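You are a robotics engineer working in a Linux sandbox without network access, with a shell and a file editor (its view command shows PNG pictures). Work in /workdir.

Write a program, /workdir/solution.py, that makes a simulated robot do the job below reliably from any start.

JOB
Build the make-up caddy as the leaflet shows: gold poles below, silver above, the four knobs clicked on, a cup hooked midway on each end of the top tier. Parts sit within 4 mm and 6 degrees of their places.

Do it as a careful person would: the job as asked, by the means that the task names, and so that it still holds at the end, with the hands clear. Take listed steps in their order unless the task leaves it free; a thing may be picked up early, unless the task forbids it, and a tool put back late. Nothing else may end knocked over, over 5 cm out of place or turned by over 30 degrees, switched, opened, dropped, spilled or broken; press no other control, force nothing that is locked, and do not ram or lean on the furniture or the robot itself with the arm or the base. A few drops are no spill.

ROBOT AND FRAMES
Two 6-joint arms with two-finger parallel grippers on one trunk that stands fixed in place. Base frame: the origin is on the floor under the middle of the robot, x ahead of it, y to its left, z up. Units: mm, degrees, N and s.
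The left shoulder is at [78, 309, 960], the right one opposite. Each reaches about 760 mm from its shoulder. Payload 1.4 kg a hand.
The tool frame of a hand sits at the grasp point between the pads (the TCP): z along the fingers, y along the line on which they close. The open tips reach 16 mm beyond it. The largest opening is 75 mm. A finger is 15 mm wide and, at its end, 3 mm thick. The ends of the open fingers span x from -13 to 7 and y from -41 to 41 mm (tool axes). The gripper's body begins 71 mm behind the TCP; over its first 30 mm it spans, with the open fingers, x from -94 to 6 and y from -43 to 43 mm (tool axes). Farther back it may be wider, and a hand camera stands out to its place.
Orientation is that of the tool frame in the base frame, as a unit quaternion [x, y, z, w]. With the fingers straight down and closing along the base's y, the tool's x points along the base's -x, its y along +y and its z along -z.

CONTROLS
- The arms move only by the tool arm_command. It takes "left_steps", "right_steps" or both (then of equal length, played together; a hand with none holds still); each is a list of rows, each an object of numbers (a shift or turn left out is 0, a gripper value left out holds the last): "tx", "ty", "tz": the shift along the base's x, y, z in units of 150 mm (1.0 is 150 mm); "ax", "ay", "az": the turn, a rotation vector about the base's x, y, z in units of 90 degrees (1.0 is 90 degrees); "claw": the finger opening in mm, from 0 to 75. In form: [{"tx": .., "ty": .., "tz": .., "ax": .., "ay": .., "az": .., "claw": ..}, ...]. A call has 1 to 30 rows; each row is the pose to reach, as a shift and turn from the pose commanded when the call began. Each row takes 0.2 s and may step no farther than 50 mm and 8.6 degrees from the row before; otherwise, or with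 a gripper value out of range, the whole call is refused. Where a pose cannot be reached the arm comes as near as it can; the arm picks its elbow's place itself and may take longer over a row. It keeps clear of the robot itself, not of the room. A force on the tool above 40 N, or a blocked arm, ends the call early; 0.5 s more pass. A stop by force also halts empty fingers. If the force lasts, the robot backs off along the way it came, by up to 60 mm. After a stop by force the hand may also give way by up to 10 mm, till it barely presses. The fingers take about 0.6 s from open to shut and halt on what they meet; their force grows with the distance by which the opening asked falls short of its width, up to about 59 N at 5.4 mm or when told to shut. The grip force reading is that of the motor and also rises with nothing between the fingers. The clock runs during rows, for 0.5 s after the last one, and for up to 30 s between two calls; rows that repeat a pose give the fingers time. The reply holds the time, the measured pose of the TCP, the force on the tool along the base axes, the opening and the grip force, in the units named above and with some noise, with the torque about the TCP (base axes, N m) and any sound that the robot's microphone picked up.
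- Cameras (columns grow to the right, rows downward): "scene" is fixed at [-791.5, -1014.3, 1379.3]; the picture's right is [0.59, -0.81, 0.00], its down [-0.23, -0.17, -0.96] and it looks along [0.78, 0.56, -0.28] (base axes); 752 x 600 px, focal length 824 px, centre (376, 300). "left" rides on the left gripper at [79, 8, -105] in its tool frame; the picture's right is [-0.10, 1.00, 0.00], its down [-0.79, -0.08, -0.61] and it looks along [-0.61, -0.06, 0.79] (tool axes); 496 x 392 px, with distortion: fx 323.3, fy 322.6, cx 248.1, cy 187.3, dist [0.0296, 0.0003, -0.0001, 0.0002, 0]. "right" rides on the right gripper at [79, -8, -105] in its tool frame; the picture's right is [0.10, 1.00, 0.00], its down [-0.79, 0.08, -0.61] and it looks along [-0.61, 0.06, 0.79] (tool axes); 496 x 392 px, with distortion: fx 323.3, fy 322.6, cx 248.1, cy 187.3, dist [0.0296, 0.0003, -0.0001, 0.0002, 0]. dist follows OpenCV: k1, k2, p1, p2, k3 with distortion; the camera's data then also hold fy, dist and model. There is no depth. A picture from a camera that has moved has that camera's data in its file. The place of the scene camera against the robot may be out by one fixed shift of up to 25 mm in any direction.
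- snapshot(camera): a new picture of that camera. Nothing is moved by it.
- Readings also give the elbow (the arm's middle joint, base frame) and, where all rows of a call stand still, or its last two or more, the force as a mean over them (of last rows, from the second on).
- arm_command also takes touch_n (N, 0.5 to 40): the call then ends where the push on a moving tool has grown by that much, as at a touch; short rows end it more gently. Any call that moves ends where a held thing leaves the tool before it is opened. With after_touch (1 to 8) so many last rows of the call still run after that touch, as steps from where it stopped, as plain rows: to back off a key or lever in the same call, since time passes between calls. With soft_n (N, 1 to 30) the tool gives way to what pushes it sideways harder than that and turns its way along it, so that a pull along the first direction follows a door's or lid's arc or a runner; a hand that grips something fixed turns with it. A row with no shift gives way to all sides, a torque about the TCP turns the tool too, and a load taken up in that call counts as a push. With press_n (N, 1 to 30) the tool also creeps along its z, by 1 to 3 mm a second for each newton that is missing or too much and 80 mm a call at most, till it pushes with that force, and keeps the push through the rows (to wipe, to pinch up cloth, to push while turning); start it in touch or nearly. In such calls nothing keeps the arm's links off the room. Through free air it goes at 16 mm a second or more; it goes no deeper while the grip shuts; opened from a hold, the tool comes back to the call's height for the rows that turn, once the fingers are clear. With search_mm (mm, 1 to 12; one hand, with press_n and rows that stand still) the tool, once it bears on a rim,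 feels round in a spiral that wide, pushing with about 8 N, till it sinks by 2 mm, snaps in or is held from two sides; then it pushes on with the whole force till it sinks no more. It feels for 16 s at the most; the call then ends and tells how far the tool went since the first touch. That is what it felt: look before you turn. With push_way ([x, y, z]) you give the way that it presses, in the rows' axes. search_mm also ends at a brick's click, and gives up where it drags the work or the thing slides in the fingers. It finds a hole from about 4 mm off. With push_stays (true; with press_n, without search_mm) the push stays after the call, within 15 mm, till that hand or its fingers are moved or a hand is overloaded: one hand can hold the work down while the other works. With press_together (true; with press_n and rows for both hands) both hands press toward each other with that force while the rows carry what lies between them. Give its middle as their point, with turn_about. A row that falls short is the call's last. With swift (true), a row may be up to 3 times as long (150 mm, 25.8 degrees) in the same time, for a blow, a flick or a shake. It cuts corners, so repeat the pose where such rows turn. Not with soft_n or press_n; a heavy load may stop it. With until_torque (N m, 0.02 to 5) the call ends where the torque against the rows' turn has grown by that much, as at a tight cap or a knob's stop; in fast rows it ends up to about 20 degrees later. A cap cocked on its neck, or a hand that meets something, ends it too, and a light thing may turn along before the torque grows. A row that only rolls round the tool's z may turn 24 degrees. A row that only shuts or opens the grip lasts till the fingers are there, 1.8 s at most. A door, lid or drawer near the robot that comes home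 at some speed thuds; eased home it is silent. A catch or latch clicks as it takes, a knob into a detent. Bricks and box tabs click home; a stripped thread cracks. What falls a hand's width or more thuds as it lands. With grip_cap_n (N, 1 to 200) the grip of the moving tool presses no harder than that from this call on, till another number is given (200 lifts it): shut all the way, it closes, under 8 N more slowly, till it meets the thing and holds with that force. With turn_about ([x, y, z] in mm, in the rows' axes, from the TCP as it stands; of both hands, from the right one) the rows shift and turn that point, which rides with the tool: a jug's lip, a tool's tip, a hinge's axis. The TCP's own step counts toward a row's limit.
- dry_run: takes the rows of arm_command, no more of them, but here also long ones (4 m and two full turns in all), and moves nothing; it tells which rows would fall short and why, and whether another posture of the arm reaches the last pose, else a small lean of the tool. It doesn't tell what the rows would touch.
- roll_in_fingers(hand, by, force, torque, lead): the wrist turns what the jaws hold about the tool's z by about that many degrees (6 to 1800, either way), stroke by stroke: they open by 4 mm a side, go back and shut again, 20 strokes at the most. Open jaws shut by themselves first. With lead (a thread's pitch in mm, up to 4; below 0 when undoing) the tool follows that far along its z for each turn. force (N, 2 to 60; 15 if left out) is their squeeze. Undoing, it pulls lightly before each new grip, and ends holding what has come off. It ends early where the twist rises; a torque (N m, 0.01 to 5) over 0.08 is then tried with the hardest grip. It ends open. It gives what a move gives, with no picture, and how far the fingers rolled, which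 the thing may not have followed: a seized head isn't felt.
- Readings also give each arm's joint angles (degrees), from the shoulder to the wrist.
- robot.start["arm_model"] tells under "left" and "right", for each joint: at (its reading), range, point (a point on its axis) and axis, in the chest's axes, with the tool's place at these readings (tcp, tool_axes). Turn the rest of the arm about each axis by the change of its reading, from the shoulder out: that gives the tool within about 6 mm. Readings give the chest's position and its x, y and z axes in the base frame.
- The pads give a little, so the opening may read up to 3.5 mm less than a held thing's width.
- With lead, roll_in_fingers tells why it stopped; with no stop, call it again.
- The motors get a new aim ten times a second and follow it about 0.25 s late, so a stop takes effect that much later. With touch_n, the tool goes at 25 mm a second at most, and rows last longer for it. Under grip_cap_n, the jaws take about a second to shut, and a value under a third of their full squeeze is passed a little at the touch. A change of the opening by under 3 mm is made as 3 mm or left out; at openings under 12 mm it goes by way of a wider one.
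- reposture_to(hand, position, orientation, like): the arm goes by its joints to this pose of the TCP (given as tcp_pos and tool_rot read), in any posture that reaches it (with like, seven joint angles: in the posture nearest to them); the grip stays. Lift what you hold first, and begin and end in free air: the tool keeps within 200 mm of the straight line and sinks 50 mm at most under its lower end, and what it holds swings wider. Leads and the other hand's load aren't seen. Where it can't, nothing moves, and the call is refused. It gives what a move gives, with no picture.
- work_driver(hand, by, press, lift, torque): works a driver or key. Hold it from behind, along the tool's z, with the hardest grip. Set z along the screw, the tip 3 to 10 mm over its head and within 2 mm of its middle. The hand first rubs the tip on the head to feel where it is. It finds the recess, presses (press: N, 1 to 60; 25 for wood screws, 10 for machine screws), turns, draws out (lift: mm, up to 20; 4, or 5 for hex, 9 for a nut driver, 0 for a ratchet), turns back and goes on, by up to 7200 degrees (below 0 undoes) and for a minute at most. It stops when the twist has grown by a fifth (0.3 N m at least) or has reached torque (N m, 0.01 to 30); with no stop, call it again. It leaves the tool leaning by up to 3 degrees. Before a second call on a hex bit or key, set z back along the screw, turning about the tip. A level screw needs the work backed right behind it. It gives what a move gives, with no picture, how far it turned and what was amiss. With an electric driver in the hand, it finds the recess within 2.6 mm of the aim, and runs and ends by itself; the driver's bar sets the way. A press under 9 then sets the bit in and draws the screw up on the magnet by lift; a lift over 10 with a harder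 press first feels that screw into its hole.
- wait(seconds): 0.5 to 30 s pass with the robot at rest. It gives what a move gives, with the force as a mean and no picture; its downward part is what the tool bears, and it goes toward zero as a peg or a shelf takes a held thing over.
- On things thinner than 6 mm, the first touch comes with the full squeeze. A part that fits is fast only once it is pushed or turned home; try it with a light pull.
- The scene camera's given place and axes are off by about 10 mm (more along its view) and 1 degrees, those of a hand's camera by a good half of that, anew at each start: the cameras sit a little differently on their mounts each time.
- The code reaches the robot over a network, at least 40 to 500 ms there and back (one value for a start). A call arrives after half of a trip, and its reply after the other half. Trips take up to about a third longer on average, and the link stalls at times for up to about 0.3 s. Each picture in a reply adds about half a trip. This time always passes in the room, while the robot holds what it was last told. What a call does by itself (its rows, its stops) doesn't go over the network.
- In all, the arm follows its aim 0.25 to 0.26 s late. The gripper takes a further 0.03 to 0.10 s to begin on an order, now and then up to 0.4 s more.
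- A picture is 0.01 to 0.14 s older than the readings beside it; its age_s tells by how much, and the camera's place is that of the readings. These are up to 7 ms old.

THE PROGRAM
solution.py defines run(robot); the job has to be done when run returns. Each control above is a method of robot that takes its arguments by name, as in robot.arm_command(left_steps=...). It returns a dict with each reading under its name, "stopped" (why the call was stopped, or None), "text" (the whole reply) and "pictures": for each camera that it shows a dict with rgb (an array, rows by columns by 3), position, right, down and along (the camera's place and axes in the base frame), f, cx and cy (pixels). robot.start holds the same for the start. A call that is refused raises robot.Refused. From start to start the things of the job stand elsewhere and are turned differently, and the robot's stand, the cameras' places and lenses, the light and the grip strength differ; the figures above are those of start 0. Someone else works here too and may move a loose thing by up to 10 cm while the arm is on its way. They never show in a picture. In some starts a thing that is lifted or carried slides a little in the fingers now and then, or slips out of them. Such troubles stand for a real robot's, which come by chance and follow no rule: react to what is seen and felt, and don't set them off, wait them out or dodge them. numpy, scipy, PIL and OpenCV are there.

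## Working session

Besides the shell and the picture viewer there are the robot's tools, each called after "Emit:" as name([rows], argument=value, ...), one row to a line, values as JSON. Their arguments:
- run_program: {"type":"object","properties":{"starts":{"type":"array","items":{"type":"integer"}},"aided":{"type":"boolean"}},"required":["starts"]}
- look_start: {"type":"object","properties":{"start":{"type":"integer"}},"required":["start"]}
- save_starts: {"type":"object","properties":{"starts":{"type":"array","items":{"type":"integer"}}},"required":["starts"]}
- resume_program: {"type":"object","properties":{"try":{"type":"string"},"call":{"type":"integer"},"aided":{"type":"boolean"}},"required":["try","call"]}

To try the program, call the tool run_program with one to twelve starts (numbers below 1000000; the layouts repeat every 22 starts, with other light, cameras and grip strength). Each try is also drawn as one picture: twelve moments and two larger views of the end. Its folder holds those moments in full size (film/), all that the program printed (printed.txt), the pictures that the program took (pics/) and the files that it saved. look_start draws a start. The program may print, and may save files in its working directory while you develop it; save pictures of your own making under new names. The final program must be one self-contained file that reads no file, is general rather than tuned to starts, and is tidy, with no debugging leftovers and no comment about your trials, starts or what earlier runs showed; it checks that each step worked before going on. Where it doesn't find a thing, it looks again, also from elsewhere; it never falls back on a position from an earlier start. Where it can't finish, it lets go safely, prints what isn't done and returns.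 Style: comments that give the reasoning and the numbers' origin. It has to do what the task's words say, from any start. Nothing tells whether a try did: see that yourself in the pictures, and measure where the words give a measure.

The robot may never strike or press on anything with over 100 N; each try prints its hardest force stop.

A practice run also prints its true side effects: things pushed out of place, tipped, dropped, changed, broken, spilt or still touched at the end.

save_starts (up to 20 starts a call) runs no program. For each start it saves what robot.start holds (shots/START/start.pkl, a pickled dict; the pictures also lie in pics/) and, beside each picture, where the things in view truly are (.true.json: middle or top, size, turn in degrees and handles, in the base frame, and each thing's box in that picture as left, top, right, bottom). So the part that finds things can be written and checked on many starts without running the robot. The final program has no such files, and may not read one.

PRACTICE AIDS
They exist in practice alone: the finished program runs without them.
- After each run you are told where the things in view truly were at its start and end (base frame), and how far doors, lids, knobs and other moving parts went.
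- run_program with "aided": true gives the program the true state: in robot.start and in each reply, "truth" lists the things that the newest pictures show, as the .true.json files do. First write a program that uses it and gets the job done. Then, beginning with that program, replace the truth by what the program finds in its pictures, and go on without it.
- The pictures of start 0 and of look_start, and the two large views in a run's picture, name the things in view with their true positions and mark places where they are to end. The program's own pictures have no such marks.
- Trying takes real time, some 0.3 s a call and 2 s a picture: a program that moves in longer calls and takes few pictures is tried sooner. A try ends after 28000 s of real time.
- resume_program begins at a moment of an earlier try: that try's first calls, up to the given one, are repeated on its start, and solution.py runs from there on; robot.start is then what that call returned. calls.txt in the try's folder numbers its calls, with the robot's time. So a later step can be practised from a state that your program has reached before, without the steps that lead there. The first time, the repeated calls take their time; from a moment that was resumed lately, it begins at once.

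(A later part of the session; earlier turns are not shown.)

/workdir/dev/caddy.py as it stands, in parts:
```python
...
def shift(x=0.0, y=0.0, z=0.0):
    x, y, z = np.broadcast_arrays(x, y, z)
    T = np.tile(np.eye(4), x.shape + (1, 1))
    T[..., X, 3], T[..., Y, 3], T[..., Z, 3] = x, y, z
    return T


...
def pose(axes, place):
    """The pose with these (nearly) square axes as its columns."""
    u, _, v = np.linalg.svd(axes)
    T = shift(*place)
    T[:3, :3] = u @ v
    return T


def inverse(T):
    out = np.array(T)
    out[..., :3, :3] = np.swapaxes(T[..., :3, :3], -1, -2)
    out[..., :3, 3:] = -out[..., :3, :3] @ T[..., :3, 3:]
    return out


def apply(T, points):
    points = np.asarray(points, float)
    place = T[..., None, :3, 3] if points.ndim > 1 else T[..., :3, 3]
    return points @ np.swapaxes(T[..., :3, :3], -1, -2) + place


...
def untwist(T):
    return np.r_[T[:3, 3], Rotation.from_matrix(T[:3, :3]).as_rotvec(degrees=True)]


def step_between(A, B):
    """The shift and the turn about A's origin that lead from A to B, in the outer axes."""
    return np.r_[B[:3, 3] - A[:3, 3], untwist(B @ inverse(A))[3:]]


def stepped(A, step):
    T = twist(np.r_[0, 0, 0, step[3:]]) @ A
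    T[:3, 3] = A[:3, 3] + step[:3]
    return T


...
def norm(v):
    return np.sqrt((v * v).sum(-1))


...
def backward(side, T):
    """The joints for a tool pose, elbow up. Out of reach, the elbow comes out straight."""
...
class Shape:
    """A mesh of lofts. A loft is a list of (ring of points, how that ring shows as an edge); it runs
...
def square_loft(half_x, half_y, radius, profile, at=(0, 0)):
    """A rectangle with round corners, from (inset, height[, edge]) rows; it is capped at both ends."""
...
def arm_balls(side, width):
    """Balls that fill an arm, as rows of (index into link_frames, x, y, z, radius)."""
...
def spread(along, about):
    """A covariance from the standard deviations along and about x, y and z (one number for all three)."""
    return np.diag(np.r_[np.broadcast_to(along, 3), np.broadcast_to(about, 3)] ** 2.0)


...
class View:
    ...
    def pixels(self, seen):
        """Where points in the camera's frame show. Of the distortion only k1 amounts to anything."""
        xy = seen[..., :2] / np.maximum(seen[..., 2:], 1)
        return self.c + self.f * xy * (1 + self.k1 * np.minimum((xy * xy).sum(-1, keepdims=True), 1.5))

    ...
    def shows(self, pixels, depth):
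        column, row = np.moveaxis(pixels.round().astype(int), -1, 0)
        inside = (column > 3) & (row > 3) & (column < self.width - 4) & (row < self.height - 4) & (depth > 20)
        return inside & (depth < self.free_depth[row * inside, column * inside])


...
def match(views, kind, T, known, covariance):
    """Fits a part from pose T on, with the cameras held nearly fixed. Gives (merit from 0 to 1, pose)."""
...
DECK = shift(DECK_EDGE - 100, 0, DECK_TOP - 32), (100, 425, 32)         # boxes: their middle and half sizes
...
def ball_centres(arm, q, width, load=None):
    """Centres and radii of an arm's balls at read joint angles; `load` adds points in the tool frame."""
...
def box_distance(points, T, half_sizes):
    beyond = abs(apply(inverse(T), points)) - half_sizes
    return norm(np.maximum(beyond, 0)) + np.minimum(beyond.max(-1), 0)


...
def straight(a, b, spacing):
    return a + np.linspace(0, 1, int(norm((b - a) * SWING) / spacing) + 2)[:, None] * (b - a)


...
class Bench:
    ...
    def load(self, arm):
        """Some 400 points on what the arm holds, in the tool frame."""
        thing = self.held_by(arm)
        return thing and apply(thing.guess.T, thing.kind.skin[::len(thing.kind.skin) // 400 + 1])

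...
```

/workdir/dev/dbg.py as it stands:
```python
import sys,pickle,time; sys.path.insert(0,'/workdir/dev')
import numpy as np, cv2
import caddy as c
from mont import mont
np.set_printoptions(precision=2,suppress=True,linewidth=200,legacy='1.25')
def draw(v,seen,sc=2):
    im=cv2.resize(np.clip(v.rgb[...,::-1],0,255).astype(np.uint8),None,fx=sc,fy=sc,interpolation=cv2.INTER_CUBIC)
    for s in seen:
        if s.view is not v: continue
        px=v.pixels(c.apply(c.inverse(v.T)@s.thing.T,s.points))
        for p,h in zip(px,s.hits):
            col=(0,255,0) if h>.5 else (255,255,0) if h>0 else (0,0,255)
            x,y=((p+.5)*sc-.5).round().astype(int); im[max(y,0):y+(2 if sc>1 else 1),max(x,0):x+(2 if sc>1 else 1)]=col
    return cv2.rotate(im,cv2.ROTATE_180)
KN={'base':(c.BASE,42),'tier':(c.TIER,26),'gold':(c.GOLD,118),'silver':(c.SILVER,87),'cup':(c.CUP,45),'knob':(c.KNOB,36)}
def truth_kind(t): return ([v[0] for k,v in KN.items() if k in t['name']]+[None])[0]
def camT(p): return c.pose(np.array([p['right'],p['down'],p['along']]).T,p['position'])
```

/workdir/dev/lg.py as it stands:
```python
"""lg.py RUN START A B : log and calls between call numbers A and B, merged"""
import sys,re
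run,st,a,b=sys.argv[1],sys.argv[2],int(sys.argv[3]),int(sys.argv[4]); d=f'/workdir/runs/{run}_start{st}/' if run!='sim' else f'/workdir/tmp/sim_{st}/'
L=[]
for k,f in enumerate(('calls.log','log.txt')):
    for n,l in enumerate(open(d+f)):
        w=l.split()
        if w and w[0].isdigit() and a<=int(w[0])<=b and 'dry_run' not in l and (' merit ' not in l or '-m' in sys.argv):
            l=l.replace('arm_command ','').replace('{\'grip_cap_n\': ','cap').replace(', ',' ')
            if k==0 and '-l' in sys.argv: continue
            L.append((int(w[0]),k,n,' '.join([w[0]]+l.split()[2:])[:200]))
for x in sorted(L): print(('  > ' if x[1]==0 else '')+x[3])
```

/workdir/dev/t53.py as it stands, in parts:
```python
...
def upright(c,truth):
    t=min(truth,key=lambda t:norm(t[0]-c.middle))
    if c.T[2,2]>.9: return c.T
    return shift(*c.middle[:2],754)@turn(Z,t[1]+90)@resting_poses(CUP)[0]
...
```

View /workdir/tmp/m.png

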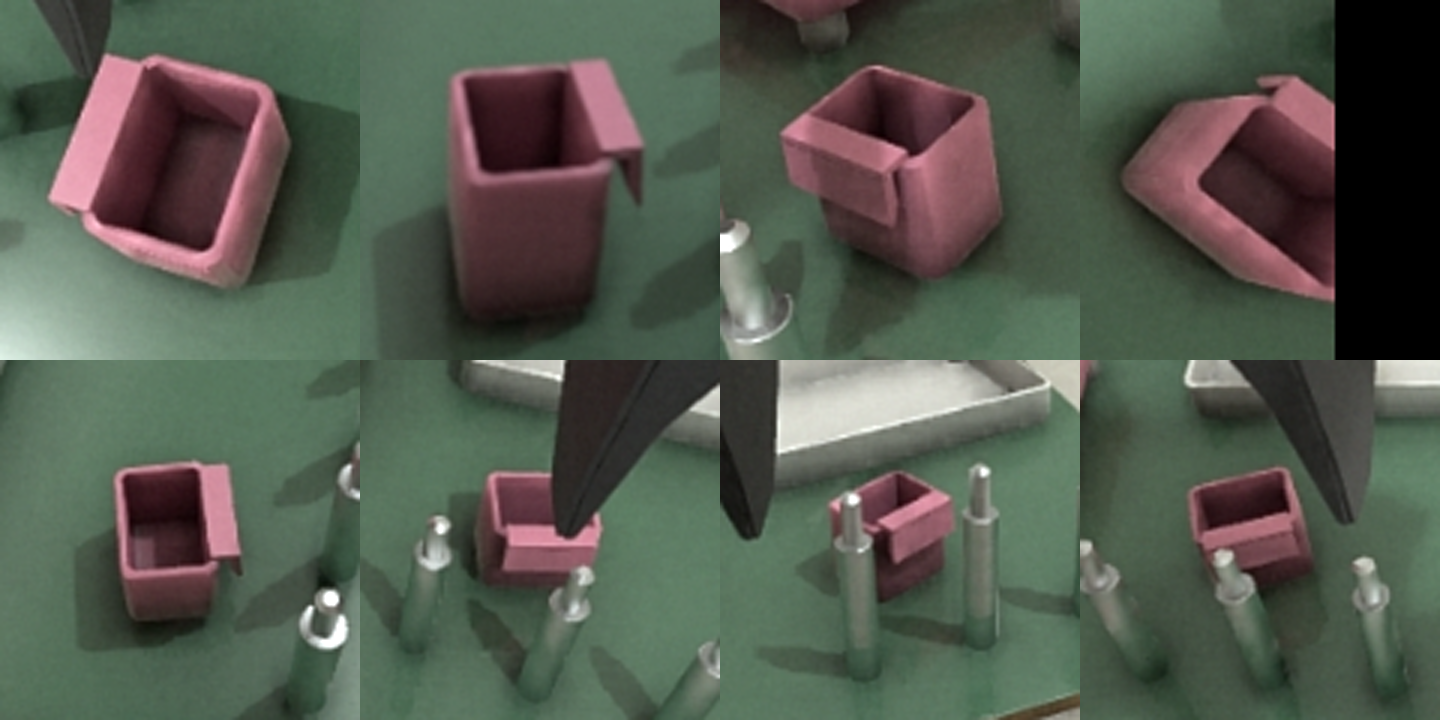

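```bash
cd /workdir/dev; cat > t54.py <<'E'
from t53 import *
CUBE=[pose(R,(0,0,0)) for R in Rotation.create_group('O').as_matrix()]
M=shift(*CUP.shape.middle)
def variant(v):
    e1,e2=(BORE if v>0 else 0),(CREASE if v>1 else 0)
    CUP.shape=Shape(square_loft(CUP_X, CUP_Y, 5, [(1, 0), (0, 1), (0, CUP_RIM), (2.8, CUP_RIM,e1), (2.8, 2)]),
                 square_loft(5.3, 18.4, 0.5, [(0, CUP_RIM), (0, HOOK_TOP,e2)], (HOOK_X - 5.3, 0)),
                 square_loft(1.0, 18.4, 0.5, [(0, LIP_END), (0, CUP_RIM)], (HOOK_X - 1, 0)))
loose=spread(4,(5,5,20))
if __name__=='__main__':
  for f in sorted(glob.glob('/workdir/tmp/sv_*.pkl'))[int(sys.argv[1])::2]:
    b,views,truth=load(f)
    for c in b.loose(CUP):
        known=[k for k in b.known if k is not c]; out=[]
        vs=sorted(views,key=lambda v:norm(v.T[:3,3]-c.middle)+1000*(not v.shows(v.pixels(apply(inverse(v.T),c.middle)),100)))[:4]
        variant(0); T=match(vs,CUP,upright(c,truth),known,loose)[1]
        for v in (0,1,2):
            variant(v); t0=time.time(); r=[match(vs,CUP,T@M@R@inverse(M),known,loose) for R in CUBE]
            same=[norm(step_between(T,x[1])[3:])<20 for x in r]
            out.append('%.2f/%.2f %s'%(max(x[0] for x,s in zip(r,same) if s),max(x[0] for x,s in zip(r,same) if not s),fmt(step_between(T,max(r,key=lambda x:x[0])[1]))))
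        print(f[-15:-4],' | '.join(out),'%.1fs'%(time.time()-t0),flush=True)
E
(python3 t54.py 0 > ../tmp/a0.txt &  python3 t54.py 1 > ../tmp/a1.txt; wait); cat ../tmp/a0.txt ../tmp/a1.txt
```

```text
_015_start1 0.75/0.52 [0.0 0.0 0.0 0.0 -0.0 -0.1] | 0.74/0.51 [-0.2 -0.1 -0.2 -0.4 0.4 -0.0] | 0.74/0.51 [-0.2 0.1 -0.2 0.3 0.5 0.3] 3.0s
_015_start1 0.64/0.55 [0.3 -0.2 0.1 -0.2 -0.5 0.2] | 0.61/0.53 [0.0 0.4 -0.1 1.1 -0.5 0.5] | 0.62/0.53 [0.1 -0.1 -0.2 0.0 -0.0 0.1] 2.9s
015_start14 0.76/0.56 [0.0 -0.0 -0.0 -0.0 -0.0 -0.0] | 0.78/0.55 [-0.2 0.1 -0.2 0.4 0.6 -0.1] | 0.77/0.55 [-0.3 0.1 0.0 0.3 -0.1 0.0] 2.6s
015_start14 0.74/0.48 [-0.1 0.0 -0.0 0.0 0.1 -0.0] | 0.74/0.48 [-0.4 -0.2 -0.2 -0.1 0.5 0.3] | 0.72/0.48 [-0.5 -0.2 -0.1 -0.6 0.7 0.0] 2.9s
015_start18 0.70/0.56 [0.0 -0.1 -0.0 -0.1 -0.0 0.0] | 0.68/0.57 [0.1 -0.4 -0.2 -1.2 -0.0 -0.3] | 0.68/0.57 [-0.1 0.3 0.1 0.2 0.1 0.0] 3.4s
015_start18 0.58/0.43 [-0.0 -0.0 -0.0 -0.1 0.0 0.0] | 0.57/0.44 [0.0 0.6 0.2 0.6 -0.8 0.1] | 0.54/0.41 [-0.5 0.3 0.0 0.5 0.8 -0.2] 3.8s
_015_start4 0.84/0.65 [-0.0 -0.0 0.0 -0.0 -0.0 -0.0] | 0.84/0.65 [-0.1 0.2 -0.3 0.3 -0.0 0.0] | 0.83/0.65 [-0.0 -0.2 -0.1 -0.6 -0.0 0.2] 3.9s
_015_start4 0.69/0.54 [0.2 0.2 -0.1 0.3 -0.4 0.3] | 0.64/0.54 [-0.4 -0.1 0.4 -0.2 0.9 0.1] | 0.66/0.54 [-0.6 -0.2 0.3 -0.4 1.1 0.3] 2.3s
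016_start15 0.69/0.51 [0.0 0.0 0.0 0.0 -0.0 0.2] | 0.65/0.47 [0.3 0.8 -0.2 2.8 -0.4 -0.3] | 0.65/0.47 [0.3 0.1 0.1 0.6 -0.4 0.2] 3.9s
016_start15 0.76/0.61 [0.0 -0.0 -0.0 -0.1 -0.1 -0.0] | 0.65/0.61 [0.1 0.2 -0.3 0.3 -0.2 0.1] | 0.68/0.61 [0.3 -0.0 -0.4 0.0 -0.5 -0.0] 3.7s
016_start25 0.72/0.56 [0.0 0.1 0.0 0.1 -0.0 -0.0] | 0.74/0.56 [0.1 -0.1 -0.1 -0.1 -0.0 -0.2] | 0.71/0.53 [-0.6 0.3 -0.2 1.0 1.6 -0.3] 3.2s
016_start25 0.76/0.53 [-0.0 0.0 0.0 0.0 0.0 0.0] | 0.75/0.52 [0.2 -0.0 -0.1 -0.2 -1.1 0.1] | 0.72/0.52 [0.0 -0.0 -0.1 -0.4 -0.5 0.1] 3.7s
016_start29 0.76/0.54 [0.0 0.0 -0.0 0.0 -0.0 -0.0] | 0.76/0.50 [-0.0 0.3 -0.4 0.9 0.0 -0.2] | 0.75/0.49 [-0.3 -0.2 -0.2 -0.4 0.7 -0.0] 2.9s
016_start29 0.77/0.53 [-0.0 -0.0 -0.0 -0.0 0.0 0.0] | 0.72/0.51 [0.1 0.1 -0.4 0.2 -0.5 -0.0] | 0.71/0.51 [0.0 0.0 -0.4 0.2 -0.2 -0.1] 3.1s
016_start34 0.81/0.70 [0.1 -0.0 -0.0 -0.0 -0.1 0.0] | 0.84/0.70 [-0.0 -0.1 0.3 0.1 -0.1 0.2] | 0.82/0.70 [-0.1 -0.1 0.3 0.4 0.2 0.4] 2.5s
016_start34 0.68/0.53 [-0.0 -0.0 0.0 -0.0 0.0 -0.0] | 0.70/0.52 [0.0 0.1 -0.2 0.2 0.1 0.5] | 0.67/0.52 [0.3 0.0 -0.4 0.3 -0.8 0.6] 3.3s
015_start13 0.79/0.58 [0.0 -0.0 -0.0 -0.0 -0.0 0.0] | 0.81/0.55 [-0.1 0.1 -0.4 0.5 0.3 0.2] | 0.77/0.57 [-0.0 -0.1 -0.3 -0.4 -0.1 0.0] 3.3s
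015_start13 0.78/0.63 [0.0 0.0 -0.0 -0.0 -0.0 0.0] | 0.72/0.58 [-0.0 -0.2 -0.2 -0.7 0.3 -0.1] | 0.73/0.58 [-0.1 -0.2 -0.1 -0.6 0.3 -0.1] 3.6s
015_start16 0.75/0.54 [-0.0 0.0 -0.0 0.0 0.0 -0.0] | 0.68/0.52 [-0.3 -0.1 -0.3 -0.2 0.9 0.1] | 0.67/0.52 [-0.4 -0.3 -0.2 -0.9 0.8 -0.0] 3.4s
015_start16 0.64/0.47 [-0.0 -0.0 -0.0 -0.0 0.0 -0.0] | 0.63/0.45 [0.0 -0.1 -0.3 -0.0 -0.4 0.1] | 0.65/0.45 [-0.0 -0.1 -0.4 0.2 -0.6 0.0] 4.5s
_015_start3 0.71/0.62 [-0.0 0.0 -0.0 0.0 0.1 -0.1] | 0.76/0.62 [-0.4 -0.3 0.3 -0.4 1.0 -0.3] | 0.74/0.62 [-0.8 0.1 0.3 0.6 2.5 0.1] 2.8s
_015_start3 0.65/0.49 [0.0 -0.0 0.0 0.0 -0.0 0.1] | 0.66/0.49 [-0.1 0.5 -0.1 1.3 -0.0 0.5] | 0.65/0.49 [-0.3 0.3 -0.0 0.9 0.9 0.0] 2.5s
_015_start7 0.69/0.56 [0.1 -0.0 0.0 0.0 -0.1 0.0] | 0.69/0.51 [-0.2 0.5 -0.5 1.3 0.4 0.1] | 0.68/0.49 [-0.3 -0.2 -0.2 -0.5 0.8 0.0] 3.0s
_015_start7 0.78/0.55 [-0.0 -0.0 -0.0 -0.0 0.0 0.0] | 0.69/0.55 [-0.0 -0.2 -0.6 -0.2 -0.0 0.2] | 0.68/0.55 [-0.1 -0.2 -0.5 -0.2 0.3 0.2] 3.1s
016_start23 0.75/0.58 [0.2 0.0 0.0 0.1 -0.5 0.0] | 0.75/0.58 [-0.2 -0.1 0.2 -0.5 -0.2 -0.5] | 0.74/0.58 [-0.2 0.0 0.0 -0.0 0.0 -0.5] 3.9s
016_start23 0.72/0.56 [0.0 0.0 0.0 0.0 -0.0 0.0] | 0.73/0.56 [0.2 -0.2 -0.3 -0.4 -0.3 -0.5] | 0.73/0.56 [-0.1 -0.4 -0.4 -1.1 0.2 -0.6] 3.0s
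016_start26 0.76/0.54 [0.0 -0.0 -0.0 -0.0 0.0 -0.0] | 0.69/0.49 [-0.5 -0.1 0.6 -0.5 1.4 0.2] | 0.75/0.49 [-0.6 -0.1 0.4 -0.1 1.4 0.1] 3.5s
016_start26 0.82/0.55 [-0.0 0.0 -0.0 0.0 0.0 0.0] | 0.80/0.55 [-0.0 0.3 -0.2 0.8 -0.1 0.2] | 0.80/0.56 [-0.1 -0.2 0.1 -0.6 0.1 0.1] 3.5s
016_start32 0.73/0.52 [-0.0 0.0 0.0 0.1 -0.0 -0.0] | 0.71/0.49 [0.3 -0.1 0.1 0.1 -0.7 -0.1] | 0.73/0.50 [0.0 -0.5 0.2 -1.0 -0.1 -0.2] 3.3s
016_start32 0.81/0.66 [0.0 -0.0 -0.0 -0.0 -0.0 0.0] | 0.76/0.66 [-0.4 -0.7 0.0 -1.7 1.0 -0.1] | 0.77/0.66 [-0.4 -0.7 0.0 -1.5 0.9 0.0] 2.7s
_016_start5 0.74/0.55 [0.0 -0.0 0.0 -0.1 -0.0 0.0] | 0.68/0.50 [0.3 -0.3 -0.2 -0.7 -1.5 -0.3] | 0.63/0.50 [-0.1 -0.4 -0.1 -1.0 0.1 -0.2] 2.6s
_016_start5 0.75/0.51 [0.0 0.0 -0.0 0.1 -0.1 -0.0] | 0.69/0.49 [0.0 -0.1 -0.0 0.3 -0.1 0.2] | 0.62/0.49 [-0.0 -0.6 0.2 -2.1 -0.3 -0.3] 3.0s
```

```bash
cd /workdir; grep -H TROUBLE runs/016_start{29,23,34,32,5,26}/log.txt | sed 's/runs.016_//; s/.log.txt//' | grep -v "no grasp brings the cup" | cut -c1-150; python3 dev/lg.py 016 29 55 130 -l | grep -v "find \|look\|pick" | head -70
```

```text
start29:66 103 TROUBLE base there is no free way for the right arm
start29:71 108 TROUBLE base there is no free way for the right arm
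start29:76 114 TROUBLE base there is no free way for the right arm
start29:81 119 TROUBLE base there is no free way for the right arm
start29:590 755 TROUBLE upper tier the tier is not where it was
start29:624 805 TROUBLE upper tier the tier is not where it was
start29:687 898 TROUBLE upper tier the tier does not go home
start29:705 917 TROUBLE upper tier the tier does not go home
start29:739 958 TROUBLE upper tier the left arm was held back from the robot itself
start29:1008 1356 TROUBLE knob 3 the knob does not go home
start29:1119 1488 TROUBLE knob 3 the knob does not go home
start23:144 187 TROUBLE base the base has moved
start23:149 192 TROUBLE base the base has moved
start23:163 212 TROUBLE base the knob is not where it was
start23:904 1022 TROUBLE knob 4 the knob has shifted in the fingers
start34:615 712 TROUBLE knob 1 the knob slipped out of the right hand
start34:687 799 TROUBLE knob 2 the knob has moved
start34:696 809 TROUBLE knob 2 the knob has moved
start32:740 823 TROUBLE knob 4 the knob is not where it was
start26:91 125 TROUBLE base the hand does not get down to the cup
start26:129 172 TROUBLE base the left arm was stopped: stopped in row 5 (left hand): the held thing left the tool; the commanded pose is now the measu
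start26:144 184 TROUBLE base the cup slipped out of the left hand
start26:809 957 TROUBLE knob 2 the knob is not where it was
60 mat [389.2 -142.3 755.1 -0.0 0.0 1.0] (0.66 1540) ([-0.2 0.2 0.8 5.0 -0.6 2.5] [0.3 -0.1 0.3 2.0 -1.5 -0.8])
61 done survey cpu 27.69
61 == base
61 site [428.3 -81.7 755.0] 2.33
61 prepare cup [327.8 -443.4 778.4] False 0.70
61 prepare cup [325.0 127.9 778.0] False 1.31
61 prepare knob [376.0 189.0 765.8] False 0.03
61 prepare knob [222.3 -265.5 759.0] False inf
61 detour 6.48 right [364.8 -276.1 762.8]
63 dry run says no
66 dry run says no
66 TROUBLE base there is no free way for the right arm
67 done base cpu 29.95
67 == base
67 site [428.3 -81.7 755.0] 2.33
67 prepare cup [327.8 -443.4 778.4] False 0.70
67 prepare cup [325.0 127.9 778.0] False 1.31
67 prepare knob [376.0 189.0 765.8] False 0.03
67 prepare knob [222.3 -265.5 759.0] False inf
67 detour 6.86 right [378.1 -358.0 762.8]
68 dry run says no
71 dry run says no
71 TROUBLE base there is no free way for the right arm
72 done base cpu 33.27
72 == base
72 site [428.3 -81.7 755.0] 2.33
72 prepare cup [327.8 -443.4 778.4] False 0.70
72 prepare cup [325.0 127.9 778.0] False 1.31
72 prepare knob [376.0 189.0 765.8] False 0.03
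72 prepare knob [222.3 -265.5 759.0] False inf
72 detour 7.15 right [335.8 -216.5 762.8]
73 dry run says no
76 dry run says no
76 TROUBLE base there is no free way for the right arm
77 done base cpu 36.42
77 == base
77 site [428.3 -81.7 755.0] 2.33
77 prepare cup [327.8 -443.4 778.4] False 0.70
77 prepare cup [325.0 127.9 778.0] False 1.31
77 prepare knob [376.0 189.0 765.8] False 0.03
77 prepare knob [222.3 -265.5 759.0] False inf
77 detour 7.61 right [368.2 -376.8 762.8]
78 dry run says no
81 dry run says no
81 TROUBLE base there is no free way for the right arm
82 done base cpu 39.35
82 == base
82 site [428.3 -81.7 755.0] 2.33
82 direct (0.35) right
92 at [-0.6 0.2 0.1 0.1 0.1 -0.1] [-0.1 0.7 1.4]
93 width 2.50 2.00
96 held [-0.5 0.0 0.1 0.4 0.4 -0.4] 2.50
105 push [0.5 0.3 -5.8 -0.1 -0.2 0.1] 798.35 [-1.4 -1.3 -1.5] -0.78
106 push [0.2 1.1 -2.1 0.2 0.0 -0.0] 796.03 [-2.8 -1.7 0.6] 2.10
106 down [0.2 1.3 -0.5 0.2 0.0 -0.0] [-2.8 -1.7 0.6]
109 rests [1.3 0.3 -0.0 0.1 -0.1 0.1]
110 done base cpu 44.16
110 == gold pole 1
110 prepare cup [328.2 -443.4 778.1] False 0.70
110 prepare cup [325.4 128.1 777.9] False 1.31
110 prepare knob [376.4 189.1 765.6] False 0.03
110 prepare knob [222.8 -265.5 758.8] False inf
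110 detour 6.31 right [468.6 -333.8 762.6]
119 at [0.6 0.4 0.5 0.3 -0.2 -0.2] [-1.0 0.0 0.7]
120 width 34.60 34
122 held [-0.0 0.4 -0.5 0.8 -1.5 -1.3] 34.60
```

```bash
cd /workdir; awk '$1>=61 && $1<=121' runs/016_start29/calls.log | cut -c1-150 | grep -v "^\(8[2-9]\|9[0-9]\|10[0-9]\) "; sed -n '60,70p' runs/016_start29/calls.txt | cut -c1-400; grep -rh "would meet" runs/*/stops.log runs/*/printed.txt 2>/dev/null | sort | uniq -c | sort -rn | head
```

```text
62 98.5 arm_command right 3 [0.0 0.0 0.0 0.0 0.0 0.0] 48.0 {'grip_cap_n': 200} [182.8, -341.8, 984.4] F [0.4, -0.1, -0.3] w 47.9 0.2  
63 98.5 dry_run right 8 [51.6 84.5 -171.8 -12.6 16.4 35.1]   None F None w None None  
64 98.5 dry_run left 17 [-196.5 40.7 60.8 5.0 8.8 105.0]   None F None w None None  
65 103.0 arm_command left 17 [-196.5 40.7 60.8 5.0 8.8 105.0]   [269.8, 429.1, 1011.6] F [1.4, 0.6, 0.8] w 74.5 0.0  
66 103.0 dry_run right 8 [51.6 84.5 -171.9 -12.6 16.4 35.1]   None F None w None None  
68 103.0 dry_run right 8 [51.6 84.5 -171.9 -12.6 16.4 35.1]   None F None w None None  
69 103.0 dry_run left 2 [1.1 1.2 -0.8 0.7 0.0 0.5]   None F None w None None  
70 108.4 arm_command left 2 [1.1 1.2 -0.8 0.7 0.0 0.5]   [268.5, 430.3, 1011.0] F [1.2, -0.7, 0.6] w 74.5 0.1  
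71 108.4 dry_run right 8 [51.5 84.5 -172.0 -12.6 16.4 35.1]   None F None w None None  
73 108.4 dry_run right 8 [51.5 84.5 -172.0 -12.6 16.4 35.1]   None F None w None None  
74 108.4 dry_run left 2 [2.4 0.0 -0.2 0.1 -0.1 -0.0]   None F None w None None  
75 114.0 arm_command left 2 [2.4 0.0 -0.2 0.1 -0.1 -0.0]   [270.3, 430.1, 1011.0] F [-0.4, -0.9, -0.5] w 74.5 0.1  
76 114.0 dry_run right 8 [51.6 84.5 -172.0 -12.6 16.4 35.1]   None F None w None None  
78 114.0 dry_run right 8 [51.6 84.5 -172.0 -12.6 16.4 35.1]   None F None w None None  
79 114.0 dry_run left 2 [0.6 0.2 -0.2 0.1 -0.1 -0.1]   None F None w None None  
80 118.9 arm_command left 2 [0.6 0.2 -0.2 0.1 -0.1 -0.1]   [271.2, 430.4, 1011.1] F [-1.0, -0.5, -0.8] w 74.5 0.2  
81 118.9 dry_run right 8 [51.6 84.5 -172.0 -12.6 16.4 35.1]   None F None w None None  
111 153.2 dry_run right 16 [-267.0 -187.7 -28.8 -37.3 19.4 -73.3]   None F None w None None  
112 161.9 arm_command right 16 [-267.0 -187.7 -28.8 -37.3 19.4 -73.3]   [234.7, -253.8, 813.1] F [1.4, 0.6, -0.8] w 21.6 0.2  
113 163.5 arm_command right 3 [0.0 0.0 0.0 0.0 0.0 0.0] 48.0 {'grip_cap_n': 200} [234.7, -253.8, 813.0] F [0.2, 0.8, -0.9] w 47.5 0.0  
115 165.6 arm_command right 3 [1.2 -2.9 -12.0 -0.3 0.1 -0.2]   [235.6, -256.5, 801.4] F [-0.6, 0.5, 0.3] w 47.5 0.0  
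116 166.9 arm_command right 3 [0.4 -0.0 -12.0 0.0 -0.1 0.3]   [236.1, -256.2, 789.9] F [0.3, 0.6, 0.9] w 47.5 0.1  
118 168.8 arm_command right 3 [-1.1 -1.3 -12.0 -0.1 -0.0 0.1]   [235.0, -257.4, 778.2] F [0.4, -0.6, 0.2] w 47.5 0.0  
119 169.9 arm_command right 2 [0.3 0.1 -10.9 -0.0 0.3 -0.2]   [234.7, -257.7, 766.7] F [-1.0, 0.0, 0.7] w 47.5 0.1  
120 171.4 arm_command right 3 [0.0 0.0 0.0 0.0 0.0 0.0] 0.0 {'grip_cap_n': 200} [235.9, -258.3, 766.9] F [-1.6, 0.3, 0.7] w 34.6 51.7  
121 173.0 arm_command right 4 [0.4 -0.2 45.7 -0.0 -0.0 0.0]   [235.9, -259.2, 811.2] F [-0.2, -0.1, -0.4] w 34.6 51.4  
60 70.6 s snapshot
61 94.8 s snapshot
62 98.5 s arm_command
63 98.7 s dry_run
64 98.9 s dry_run
65 103.0 s arm_command
66 103.3 s dry_run
67 103.5 s snapshot
68 107.0 s dry_run
69 107.3 s dry_run
70 108.4 s arm_command
```

```bash
cd /workdir/dev; cat > t55.py <<'E'
from runner import *
from caddy import *
np.set_printoptions(precision=1,suppress=True,linewidth=170)
b=load('/workdir/runs/016_start29/ck/base_67.pkl'); a=b.arms[1]
g=backward(-1,stepped(a.reading,np.array([51.6,84.5,-171.8,-12.6,16.4,35.1])))
q=straight(a.q,g,25); cen,r=ball_centres(a,q,48); d=box_distance(cen,*DECK)-r
print(a.q,g,untwist(a.stand.T)); print(d.min(1)); print(arm_balls(-1,48)[d.argmin(1)][:,:4].T)
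E
python3 t55.py; cd ..; python3 dev/lg.py 016 29 560 745 -l | cut -c1-150 | grep -v "prepare\|watched\|review"
```

```text
[-28.2 -40.2 129.4  72.4   9.2   7.4] [ 19.3   0.5 145.7  30.6  -6.4  -1.7] [-6.1 -2.3 -3.8 -0.  -1.1 -0. ]
[107.7 102.9  98.   93.   87.8  82.9  78.1  73.5  69.3  65.3  61.8  58.6  55.9  53.7  51.9  50.3  48.5  47.3  46.6  45.9  44.9  43.6  41.7  39.7  36.7  34.   30.2  27.1]
[[  6.    6.    6.    6.    6.    6.    6.    6.    6.    6.    6.    6.    6.    6.    6.    6.    6.    6.    6.    6.    6.    6.    6.    6.    6.    6.    6.
    6. ]
 [  4.9   4.9   4.9   4.9   4.9   4.9   4.9   4.9   4.9   4.9   4.9   4.9   4.9   4.9   4.9   4.9   4.9   4.9   4.9   3.9   3.2   2.2   0.4   0.4  -1.9  -4.5  -4.5
   -4.5]
 [-25.4 -25.4 -25.4 -25.4 -25.4 -25.4 -25.4 -25.4 -25.4 -25.4 -25.4 -25.4 -25.4 -25.4 -25.4  25.4  25.4  25.4  25.4  26.3  27.1  28.   30.3  30.3  33.3  36.8  36.8
   36.8]
 [ 14.5  14.5  14.5  14.5  14.5  14.5  14.5  14.5  14.5  14.5  14.5  14.5  14.5  14.5  14.5  14.5  14.5  14.5  14.5   6.    0.   -8.  -18.  -18.  -30.  -44.  -44.
  -44. ]]
564 look ((silver pole 0.78) (tier 0.82))
564 gap 12 [-0.2 0.2 27.3 -0.2 0.3 -0.0] [-0.3 -0.8 -0.8 0.0 0.3 0.0]
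568 look ((silver pole 0.79) (tier 0.82))
568 gap 3 [-0.7 -0.4 17.2 0.0 0.2 0.0] [-0.4 0.8 -0.8 0.1 0.3 0.0]
572 look ((silver pole 0.78) (tier 0.84))
572 gap 3 [1.6 0.4 20.4 0.1 -0.2 0.0] [0.1 0.1 0.1 0.0 0.2 0.0]
576 push [-1.0 -0.1 -4.7 -0.1 0.3 -0.1] 946.77 [-1.2 0.0 -0.9] 0.21
577 push [0.4 0.1 -4.5 -0.1 0.3 -0.1] 942.28 [0.1 -0.8 0.4] 0.68
578 push [0.5 -0.6 -5.3 -0.0 -0.0 0.1] 936.92 [0.6 0.8 0.7] 0.35
579 push [-0.5 0.3 -5.4 -0.1 -0.0 0.4] 931.51 [1.4 0.2 0.7] -0.06
580 push [1.8 0.2 -1.5 0.2 -0.5 0.0] 930.03 [-1.0 -0.3 11.7] 3.55
581 eased [0.2 1.6 2.0 -0.1 0.2 -0.0] [-0.4 0.5 -1.4] True
585 look ((silver pole 0.86))
585 seated [0.1 0.7 0.5 0.1 0.2 0.0]
586 done silver pole 4 cpu 140.37
586 == upper tier
586 direct (1.45) left
590 kept tier 0.13 91 0.10 73 113.25 -2.15
590 look ((tier 0.16))
590 TROUBLE upper tier the tier is not where it was
591 done upper tier cpu 141.84
601 fell short [-29.0 7.1 -11.9 1.6 8.6 0.9]
608 fell short [34.3 -6.2 11.8 -5.0 -1.0 -9.2]
620 == upper tier
620 direct (1.76) left
624 kept tier 0.26 85 0.31 85 2.33 4.04
624 look ((tier 0.28))
624 TROUBLE upper tier the tier is not where it was
625 done upper tier cpu 148.91
648 == upper tier
648 direct (1.80) left
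652 kept tier 0.68 86 0.83 84 14.96 12.51
652 look ((tier 0.66))
652 pick tier [0.2 -0.1 0.0 0.0 -0.3 -0.8]
656 look ((tier 0.67))
656 pick tier [0.1 0.0 0.1 0.3 -0.3 -0.4]
662 at [1.8 -0.9 2.3 -0.5 -0.7 -0.3] [-3.6 -0.8 0.6]
663 width 2.50 2.00
665 look ((tier 0.80))
665 held [-1.3 0.2 -1.0 0.3 -2.6 0.4] 2.50
665 watch 0.27 206 [-101.3 -173.9 119.7] False
668 look ((tier 0.88))
672 kept tier 0.39 223 0.41 223 0.61 3.67
672 look ((tier 0.40) (tier 0.92))
672 hover [-0.8 0.3 0.7 -0.4 -1.0 0.3]
675 missed [-1.2 -2.5 34.3 -0.6 0.4 -0.5] [7.2 -1.4 2.6]
679 refit tier 0.42 204 0.50 201 0.82 16.69
679 look ((tier 0.50) (tier 0.81))
679 hover [-4.1 0.2 2.1 1.1 -2.5 -1.4]
679 missed [1.3 0.6 50.5 -1.3 -1.2 -0.9] [8.0 -0.6 0.0]
682 kept tier 0.55 200 0.55 205 0.70 -0.06
682 look ((tier 0.54) (tier 0.81))
682 hover [-2.2 0.6 2.2 -1.8 -0.5 -0.8]
682 missed [5.0 6.2 54.4 1.7 0.7 1.7] [7.2 -1.6 -2.8]
686 look ((tier 0.62) (tier 0.80))
686 hover [-1.9 0.1 2.4 -2.4 0.4 0.7]
686 missed [3.7 11.5 59.8 5.0 1.9 1.4] [8.4 0.1 -4.9]
687 TROUBLE upper tier the tier does not go home
688 done upper tier cpu 163.79
688 == upper tier
688 direct (0.06) left
688 watch 0.53 224 [-113.0 -159.4 127.8] False
691 look ((tier 0.88))
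695 refit tier 0.30 230 0.35 230 0.71 11.63
695 look ((tier 0.36) (tier 0.91))
695 hover [-0.4 -0.7 0.0 1.7 1.1 -0.5]
695 missed [7.1 4.1 53.9 -1.5 -0.4 0.6] [11.9 -2.3 -1.3]
698 kept tier 0.42 221 0.39 219 0.95 -6.22
698 look ((tier 0.42) (tier 0.87))
698 hover [-2.0 -1.1 1.1 1.9 -2.2 -0.7]
698 missed [10.9 4.4 66.7 -1.8 -3.5 0.6] [12.1 -0.5 -3.2]
701 kept tier 0.41 218 0.43 221 0.63 4.57
701 look ((tier 0.42) (tier 0.89))
701 hover [-1.3 -0.8 2.1 -0.3 -0.5 0.5]
701 missed [11.8 6.1 70.4 0.5 -1.5 1.7] [11.4 -1.6 -4.5]
704 kept tier 0.49 226 0.53 229 0.78 8.65
704 look ((tier 0.49) (tier 0.88))
704 hover [-0.6 -0.9 1.6 -3.7 0.3 0.4]
704 missed [13.6 10.9 74.9 3.4 -0.1 4.5] [11.0 -0.3 -4.3]
705 TROUBLE upper tier the tier does not go home
706 done upper tier cpu 171.55
706 == upper tier
706 direct (0.09) left
706 watch 0.50 277 [-197.2 -128.5 137.8] False
708 fell short [-42.0 0.1 -19.5 4.4 9.6 1.0]
713 look ((tier 0.87))
717 kept tier 0.49 243 0.50 240 0.82 2.63
717 look ((tier 0.49) (tier 0.85))
717 hover [3.3 -0.2 1.0 0.1 -1.2 0.3]
720 kept tier 0.48 239 0.52 233 0.94 9.35
720 refit base 0.67 397 0.76 393 1.14 35.17
720 look ((tier 0.46) (tier 0.78))
720 gap 12 [-0.8 -1.7 31.6 0.4 0.3 -0.5] [-1.8 -1.9 -0.8 0.1 0.2 -0.4]
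724 kept tier 0.50 237 0.55 231 0.24 6.14
724 look ((tier 0.50) (tier 0.76))
724 gap 3 [2.9 0.4 27.9 -0.5 -0.5 0.4] [2.4 1.8 1.1 -0.0 -0.3 0.5]
728 refit tier 0.47 241 0.53 241 0.00 15.30
728 look ((tier 0.53) (tier 0.78))
728 gap 3 [-1.4 -0.3 24.2 -1.1 0.6 -1.2] [-0.7 0.1 0.4 -1.2 0.6 -1.2]
732 refit tier 0.52 240 0.63 236 0.36 23.64
732 look ((tier 0.62) (tier 0.80))
732 gap 3 [-1.7 -0.6 25.8 -1.3 0.9 -1.3] [-1.8 -0.8 -0.1 -1.0 0.9 -1.4]
734 push [-0.8 0.7 -6.3 0.2 0.1 0.2] 989.34 [0.0 -0.3 -1.4] -1.46
735 push [0.5 1.5 -4.5 -0.0 -0.1 0.3] 984.48 [0.2 0.5 -0.5] -0.98
736 push [-0.7 0.8 -4.3 0.0 -0.1 -0.1] 980.26 [-0.1 0.6 -1.2] -0.27
737 push [1.4 0.8 -4.8 0.1 -0.1 0.1] 975.38 [-2.0 0.1 -0.8] -0.10
738 push [1.2 -0.1 -2.7 -0.1 -0.1 -0.0] 972.53 [-0.6 0.3 0.1] 2.22
739 TROUBLE upper tier the left arm was held back from the robot itself
740 done upper tier cpu 180.48
741 == upper tier
741 detour 0.38 left [466.6 123.1 755.2]
```

```bash
cd /workdir; python3 dev/lg.py 016 29 586 612 | cut -c1-150;  python3 dev/lg.py 016 29 648 700 | cut -c1-150 | grep -v "kept\|refit"; python3 dev/lg.py 016 29 706 712 | cut -c1-150;python3 dev/lg.py 016 29 733 740 | cut -c1-150
```

```text
586 done silver pole 4 cpu 140.37
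586 == upper tier
586 prepare cup [326.8 -443.4 778.2] False 0.35
586 prepare cup [325.0 128.4 777.7] False 0.21
586 prepare knob [375.8 189.5 765.5] False 0.03
586 prepare knob [451.7 -340.4 765.7] False 0.03
586 prepare knob [256.3 -289.3 765.2] False 0.05
586 prepare knob [336.3 269.6 756.1] False 0.03
586 direct (1.45) left
  > 587 left 3 [0.0 0.0 0.0 0.0 0.0 0.0] 22.0 cap200} [326.3 -85.3 1013.1] F [-0.2 0.1 0.4] w 21.6 0.1
  > 589 left 16 [336.0 230.0 -188.2 -23.2 11.0 2.7] [658.8 146.5 821.1] F [-3.1 0.0 0.4] w 21.6 0.1
590 kept tier 0.13 91 0.10 73 113.25 -2.15
590 look ((tier 0.16))
590 TROUBLE upper tier the tier is not where it was
591 done upper tier cpu 141.84
  > 592 left 3 [0.0 0.0 0.0 0.0 0.0 0.0] 22.0 cap200} [659.6 146.6 822.8] F [-1.7 0.3 -0.1] w 21.6 0.1
  > 594 left 10 [-51.5 112.2 90.5 54.7 -11.1 -15.7] [608.5 257.9 915.2] F [0.7 0.5 -0.1] w 21.6 0.0
  > 595 left 3 [0.0 0.0 0.0 0.0 0.0 0.0] 75.0 cap200} [609.7 258.4 918.8] F [-2.0 0.5 -0.8] w 74.9 0.1
  > 598 left 5 [-61.5 -114.1 33.4 3.6 4.5 -24.6] [548.7 142.8 947.7] F [3.2 -1.1 0.9] w 74.9 0.1
  > 601 left 30 [2.4 -81.2 5.1 14.8 -45.7 -152.2] [579.3 54.0 965.0] F [-4.0 0.3 -1.2] w 74.9 0.1
601 fell short [-29.0 7.1 -11.9 1.6 8.6 0.9]
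  > 603 right 11 [-124.6 -266.1 20.5 -1.1 22.9 -35.7] [270.2 -432.4 1010.5] F [0.0 0.5 -1.5] w 33.8 0.0
  > 605 left 4 [-18.4 5.7 2.3 -1.2 11.2 9.4] [564.2 59.7 968.1] F [-3.5 0.3 -0.9] w 74.9 0.0
  > 608 left 15 [-144.0 22.1 -84.3 53.3 -30.4 -52.6] [388.0 87.7 872.4] F [0.8 -0.6 -0.1] w 74.9 0.0
608 fell short [34.3 -6.2 11.8 -5.0 -1.0 -9.2]
  > 610 right 2 [0.0 2.5 -0.5 -0.0 -0.2 0.3] [270.1 -429.4 1010.2] F [0.8 -0.1 -0.1] w 33.8 0.0
  > 612 left 3 [35.8 -7.5 13.3 -5.2 -1.3 -9.2] [422.6 82.8 884.3] F [1.4 -2.1 -1.7] w 74.9 0.1
648 review gold pole 0.70 [0.4 0.7 -0.1 0.5 -0.8 -0.0]
648 review silver pole 0.91 [-0.1 0.4 -0.4 -0.1 0.0 -0.0]
648 review base 0.90 [1.4 1.1 0.4 0.3 0.2 0.2]
648 review tier 0.95 [-0.7 -0.1 0.6 -0.4 -0.3 -0.2]
648 review tier 0.88 None
648 == upper tier
648 prepare cup [327.2 -443.4 778.4] False 0.35
648 prepare cup [325.8 128.5 778.0] False 0.21
648 prepare knob [376.7 189.6 765.7] False 0.03
648 prepare knob [452.1 -340.5 765.9] False 0.03
648 prepare knob [256.8 -289.3 765.4] False 0.05
648 prepare knob [337.2 269.7 756.4] False 0.03
648 direct (1.80) left
  > 649 left 3 [0.0 0.0 0.0 0.0 0.0 0.0] 22.0 cap200} [512.9 104.3 983.7] F [1.0 0.2 1.1] w 21.6 0.1
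  > 651 left 27 [146.9 54.6 -158.9 36.1 -106.0 -129.4] [660.5 159.7 828.2] F [-3.1 0.1 0.8] w 21.6 0.2
652 look ((tier 0.66))
652 pick tier [0.2 -0.1 0.0 0.0 -0.3 -0.8]
  > 653 left 3 [-0.7 -2.5 -12.0 -0.2 -0.4 -1.6] [660.2 157.1 813.2] F [-3.0 0.4 0.3] w 21.6 0.1
  > 654 left 2 [-0.4 0.2 -10.4 -0.1 -0.3 0.0] [657.6 156.3 799.1] F [3.8 -0.6 -1.4] w 21.6 0.1
  > 655 left 1 [2.2 1.0 3.6 -0.2 -0.6 0.2] [660.4 156.9 803.3] F [4.3 -0.8 0.0] w 21.6 0.0
656 look ((tier 0.67))
656 pick tier [0.1 0.0 0.1 0.3 -0.3 -0.4]
  > 657 left 3 [-0.3 0.9 -12.0 0.2 0.2 0.4] [662.5 155.0 798.2] F [3.5 0.2 3.1] w 21.6 0.5
  > 658 left 3 [-2.7 2.6 -12.0 1.1 1.3 0.8] [665.1 154.5 796.0] F [3.0 -0.4 5.3] w 21.6 0.0
  > 659 left 3 [-5.3 3.1 -12.0 1.6 2.4 0.9] [656.8 163.0 776.2] F [-1.6 1.0 0.6] w 22.0 0.5
  > 660 left 1 [2.1 -3.7 4.5 -1.1 -1.1 -0.8] [656.2 160.5 776.8] F [-3.1 -0.3 0.7] w 22.0 0.2
  > 661 left 1 [1.8 -1.4 2.9 -0.4 -0.7 -0.3] [657.8 158.7 779.5] F [1.7 0.7 0.8] w 22.0 0.0
  > 662 left 1 [1.0 -0.5 1.5 -0.4 -0.5 -0.1] [658.2 158.6 780.0] F [-3.6 -0.8 0.6] w 21.6 0.0
662 at [1.8 -0.9 2.3 -0.5 -0.7 -0.3] [-3.6 -0.8 0.6]
  > 663 left 3 [0.0 0.0 0.0 0.0 0.0 0.0] 0.0 cap200} [659.0 157.6 779.2] F [4.7 0.9 2.0] w 2.5 52.1
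663 width 2.50 2.00
  > 664 left 4 [-0.0 0.3 47.6 0.0 -0.0 -0.0] [658.6 159.4 824.4] F [-4.1 -0.2 -1.4] w 2.5 51.9
665 look ((tier 0.80))
665 held [-1.3 0.2 -1.0 0.3 -2.6 0.4] 2.50
665 watch 0.27 206 [-101.3 -173.9 119.7] False
  > 667 right 15 [123.7 295.8 35.4 5.8 -41.3 83.4] [394.7 -136.5 1041.5] F [-0.2 -0.2 -0.2] w 74.9 0.0
668 look ((tier 0.88))
  > 670 left 18 [-238.6 -154.2 200.8 -6.8 3.3 75.0] [426.1 19.8 1031.4] F [6.6 0.0 -0.6] w 2.9 51.8
672 look ((tier 0.40) (tier 0.92))
672 hover [-0.8 0.3 0.7 -0.4 -1.0 0.3]
  > 673 left 3 [-7.1 -10.3 -12.0 -0.4 1.2 -4.8] [426.9 -2.5 1032.1] F [6.3 1.9 2.2] w 2.9 52.1
  > 674 left 3 [-7.3 9.3 -12.0 5.7 2.2 -2.1] [422.6 -0.6 1023.1] F [4.6 0.6 2.5] w 4.3 51.8
  > 675 left 2 [-3.1 7.3 -5.2 2.7 0.5 -0.2] [419.4 4.4 1017.7] F [7.2 -1.4 2.6] w 4.3 52.0
675 missed [-1.2 -2.5 34.3 -0.6 0.4 -0.5] [7.2 -1.4 2.6]
  > 676 left 2 [0.1 0.2 12.0 0.0 -0.0 0.0] [417.4 7.4 1023.0] F [5.7 -0.2 -0.6] w 4.3 52.0
  > 677 left 1 [2.0 -2.8 6.7 -1.4 -0.7 -0.0] [418.8 8.3 1029.4] F [8.0 -0.6 0.0] w 4.0 51.9
679 look ((tier 0.50) (tier 0.81))
679 hover [-4.1 0.2 2.1 1.1 -2.5 -1.4]
679 missed [1.3 0.6 50.5 -1.3 -1.2 -0.9] [8.0 -0.6 0.0]
  > 680 left 2 [0.1 0.2 12.0 0.0 -0.0 0.0] [419.2 11.3 1040.5] F [7.2 -1.6 -2.8] w 3.6 52.2
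682 look ((tier 0.54) (tier 0.81))
682 hover [-2.2 0.6 2.2 -1.8 -0.5 -0.8]
682 missed [5.0 6.2 54.4 1.7 0.7 1.7] [7.2 -1.6 -2.8]
  > 683 left 2 [0.1 0.2 12.0 0.0 -0.0 0.0] [418.6 14.8 1049.3] F [7.2 -0.8 -4.7] w 3.6 52.1
  > 684 left 1 [0.6 -3.3 3.0 -1.4 -0.3 0.1] [419.2 15.1 1051.6] F [8.4 0.1 -4.9] w 3.6 51.7
686 look ((tier 0.62) (tier 0.80))
686 hover [-1.9 0.1 2.4 -2.4 0.4 0.7]
686 missed [3.7 11.5 59.8 5.0 1.9 1.4] [8.4 0.1 -4.9]
  > 687 left 2 [0.1 0.2 12.0 0.0 -0.0 0.0] [417.8 17.8 1061.6] F [9.7 -3.2 -4.6] w 4.0 51.9
687 TROUBLE upper tier the tier does not go home
688 done upper tier cpu 163.79
688 == upper tier
688 direct (0.06) left
688 watch 0.53 224 [-113.0 -159.4 127.8] False
  > 690 right 3 [31.1 1.3 14.9 -3.0 -7.0 -7.4] [383.1 -131.1 1040.1] F [-12.9 1.6 2.7] w 74.2 0.1
691 look ((tier 0.88))
  > 693 left 3 [-4.9 -10.4 -37.6 -4.1 -0.4 -3.1] [421.8 11.1 1036.7] F [11.9 -2.3 -1.3] w 5.8 52.2
695 look ((tier 0.36) (tier 0.91))
695 hover [-0.4 -0.7 0.0 1.7 1.1 -0.5]
695 missed [7.1 4.1 53.9 -1.5 -0.4 0.6] [11.9 -2.3 -1.3]
  > 696 left 2 [0.1 0.2 12.0 0.0 -0.0 0.0] [422.6 11.9 1046.5] F [12.1 -0.5 -3.2] w 6.1 51.9
698 look ((tier 0.42) (tier 0.87))
698 hover [-2.0 -1.1 1.1 1.9 -2.2 -0.7]
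698 missed [10.9 4.4 66.7 -1.8 -3.5 0.6] [12.1 -0.5 -3.2]
  > 699 left 2 [0.1 0.2 12.0 0.0 -0.0 0.0] [422.3 12.0 1056.3] F [11.4 -1.6 -4.5] w 6.5 51.8
706 done upper tier cpu 171.55
706 == upper tier
706 direct (0.09) left
706 watch 0.50 277 [-197.2 -128.5 137.8] False
  > 708 right 11 [-40.4 3.1 21.7 1.1 -4.3 -22.6] [387.9 -130.9 1081.4] F [1.4 0.3 0.7] w 74.9 0.1
708 fell short [-42.0 0.1 -19.5 4.4 9.6 1.0]
  > 710 left 17 [-127.5 432.9 -51.7 -3.5 56.6 26.2] [271.8 430.0 1013.7] F [1.0 0.7 -1.4] w 2.5 52.4
  > 712 right 3 [-41.8 0.1 -19.3 4.4 9.6 1.0] [346.8 -131.9 1061.0] F [0.2 1.3 0.8] w 74.9 0.0
  > 733 left 1 [-1.3 -0.5 0.4 1.1 -0.7 1.4] [413.0 5.9 1015.8] F [-0.3 1.4 -1.5] w 2.5 51.7
  > 734 left 2 [-0.7 0.2 -5.3 -0.2 -0.3 -0.2] [411.5 6.6 1009.0] F [0.0 -0.3 -1.4] w 2.5 51.9
734 push [-0.8 0.7 -6.3 0.2 0.1 0.2] 989.34 [0.0 -0.3 -1.4] -1.46
  > 735 left 2 [0.8 -0.6 -5.3 -0.2 -0.1 -0.2] [412.8 7.4 1004.2] F [0.2 0.5 -0.5] w 2.5 52.2
735 push [0.5 1.5 -4.5 -0.0 -0.1 0.3] 984.48 [0.2 0.5 -0.5] -0.98
  > 736 left 2 [-0.5 -1.5 -4.9 0.0 0.1 -0.3] [411.5 6.6 1000.0] F [-0.1 0.6 -1.2] w 2.5 51.8
736 push [-0.7 0.8 -4.3 0.0 -0.1 -0.1] 980.26 [-0.1 0.6 -1.2] -0.27
  > 737 left 2 [0.8 -0.8 -5.1 -0.1 0.1 0.1] [413.7 6.6 995.1] F [-2.0 0.1 -0.8] w 2.5 52.2
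737 push [1.4 0.8 -4.8 0.1 -0.1 0.1] 975.38 [-2.0 0.1 -0.8] -0.10
  > 738 left 2 [-1.5 -0.8 -5.1 -0.1 0.1 -0.1] [413.4 5.7 992.3] F [-0.6 0.3 0.1] w 2.5 51.8
738 push [1.2 -0.1 -2.7 -0.1 -0.1 -0.0] 972.53 [-0.6 0.3 0.1] 2.22
  > 739 left 2 [-1.2 0.0 -4.8 0.1 0.1 0.0] [413.4 5.8 992.2] F [-0.2 0.7 -0.8] w 2.5 51.9
739 TROUBLE upper tier the left arm was held back from the robot itself
740 done upper tier cpu 180.48
```

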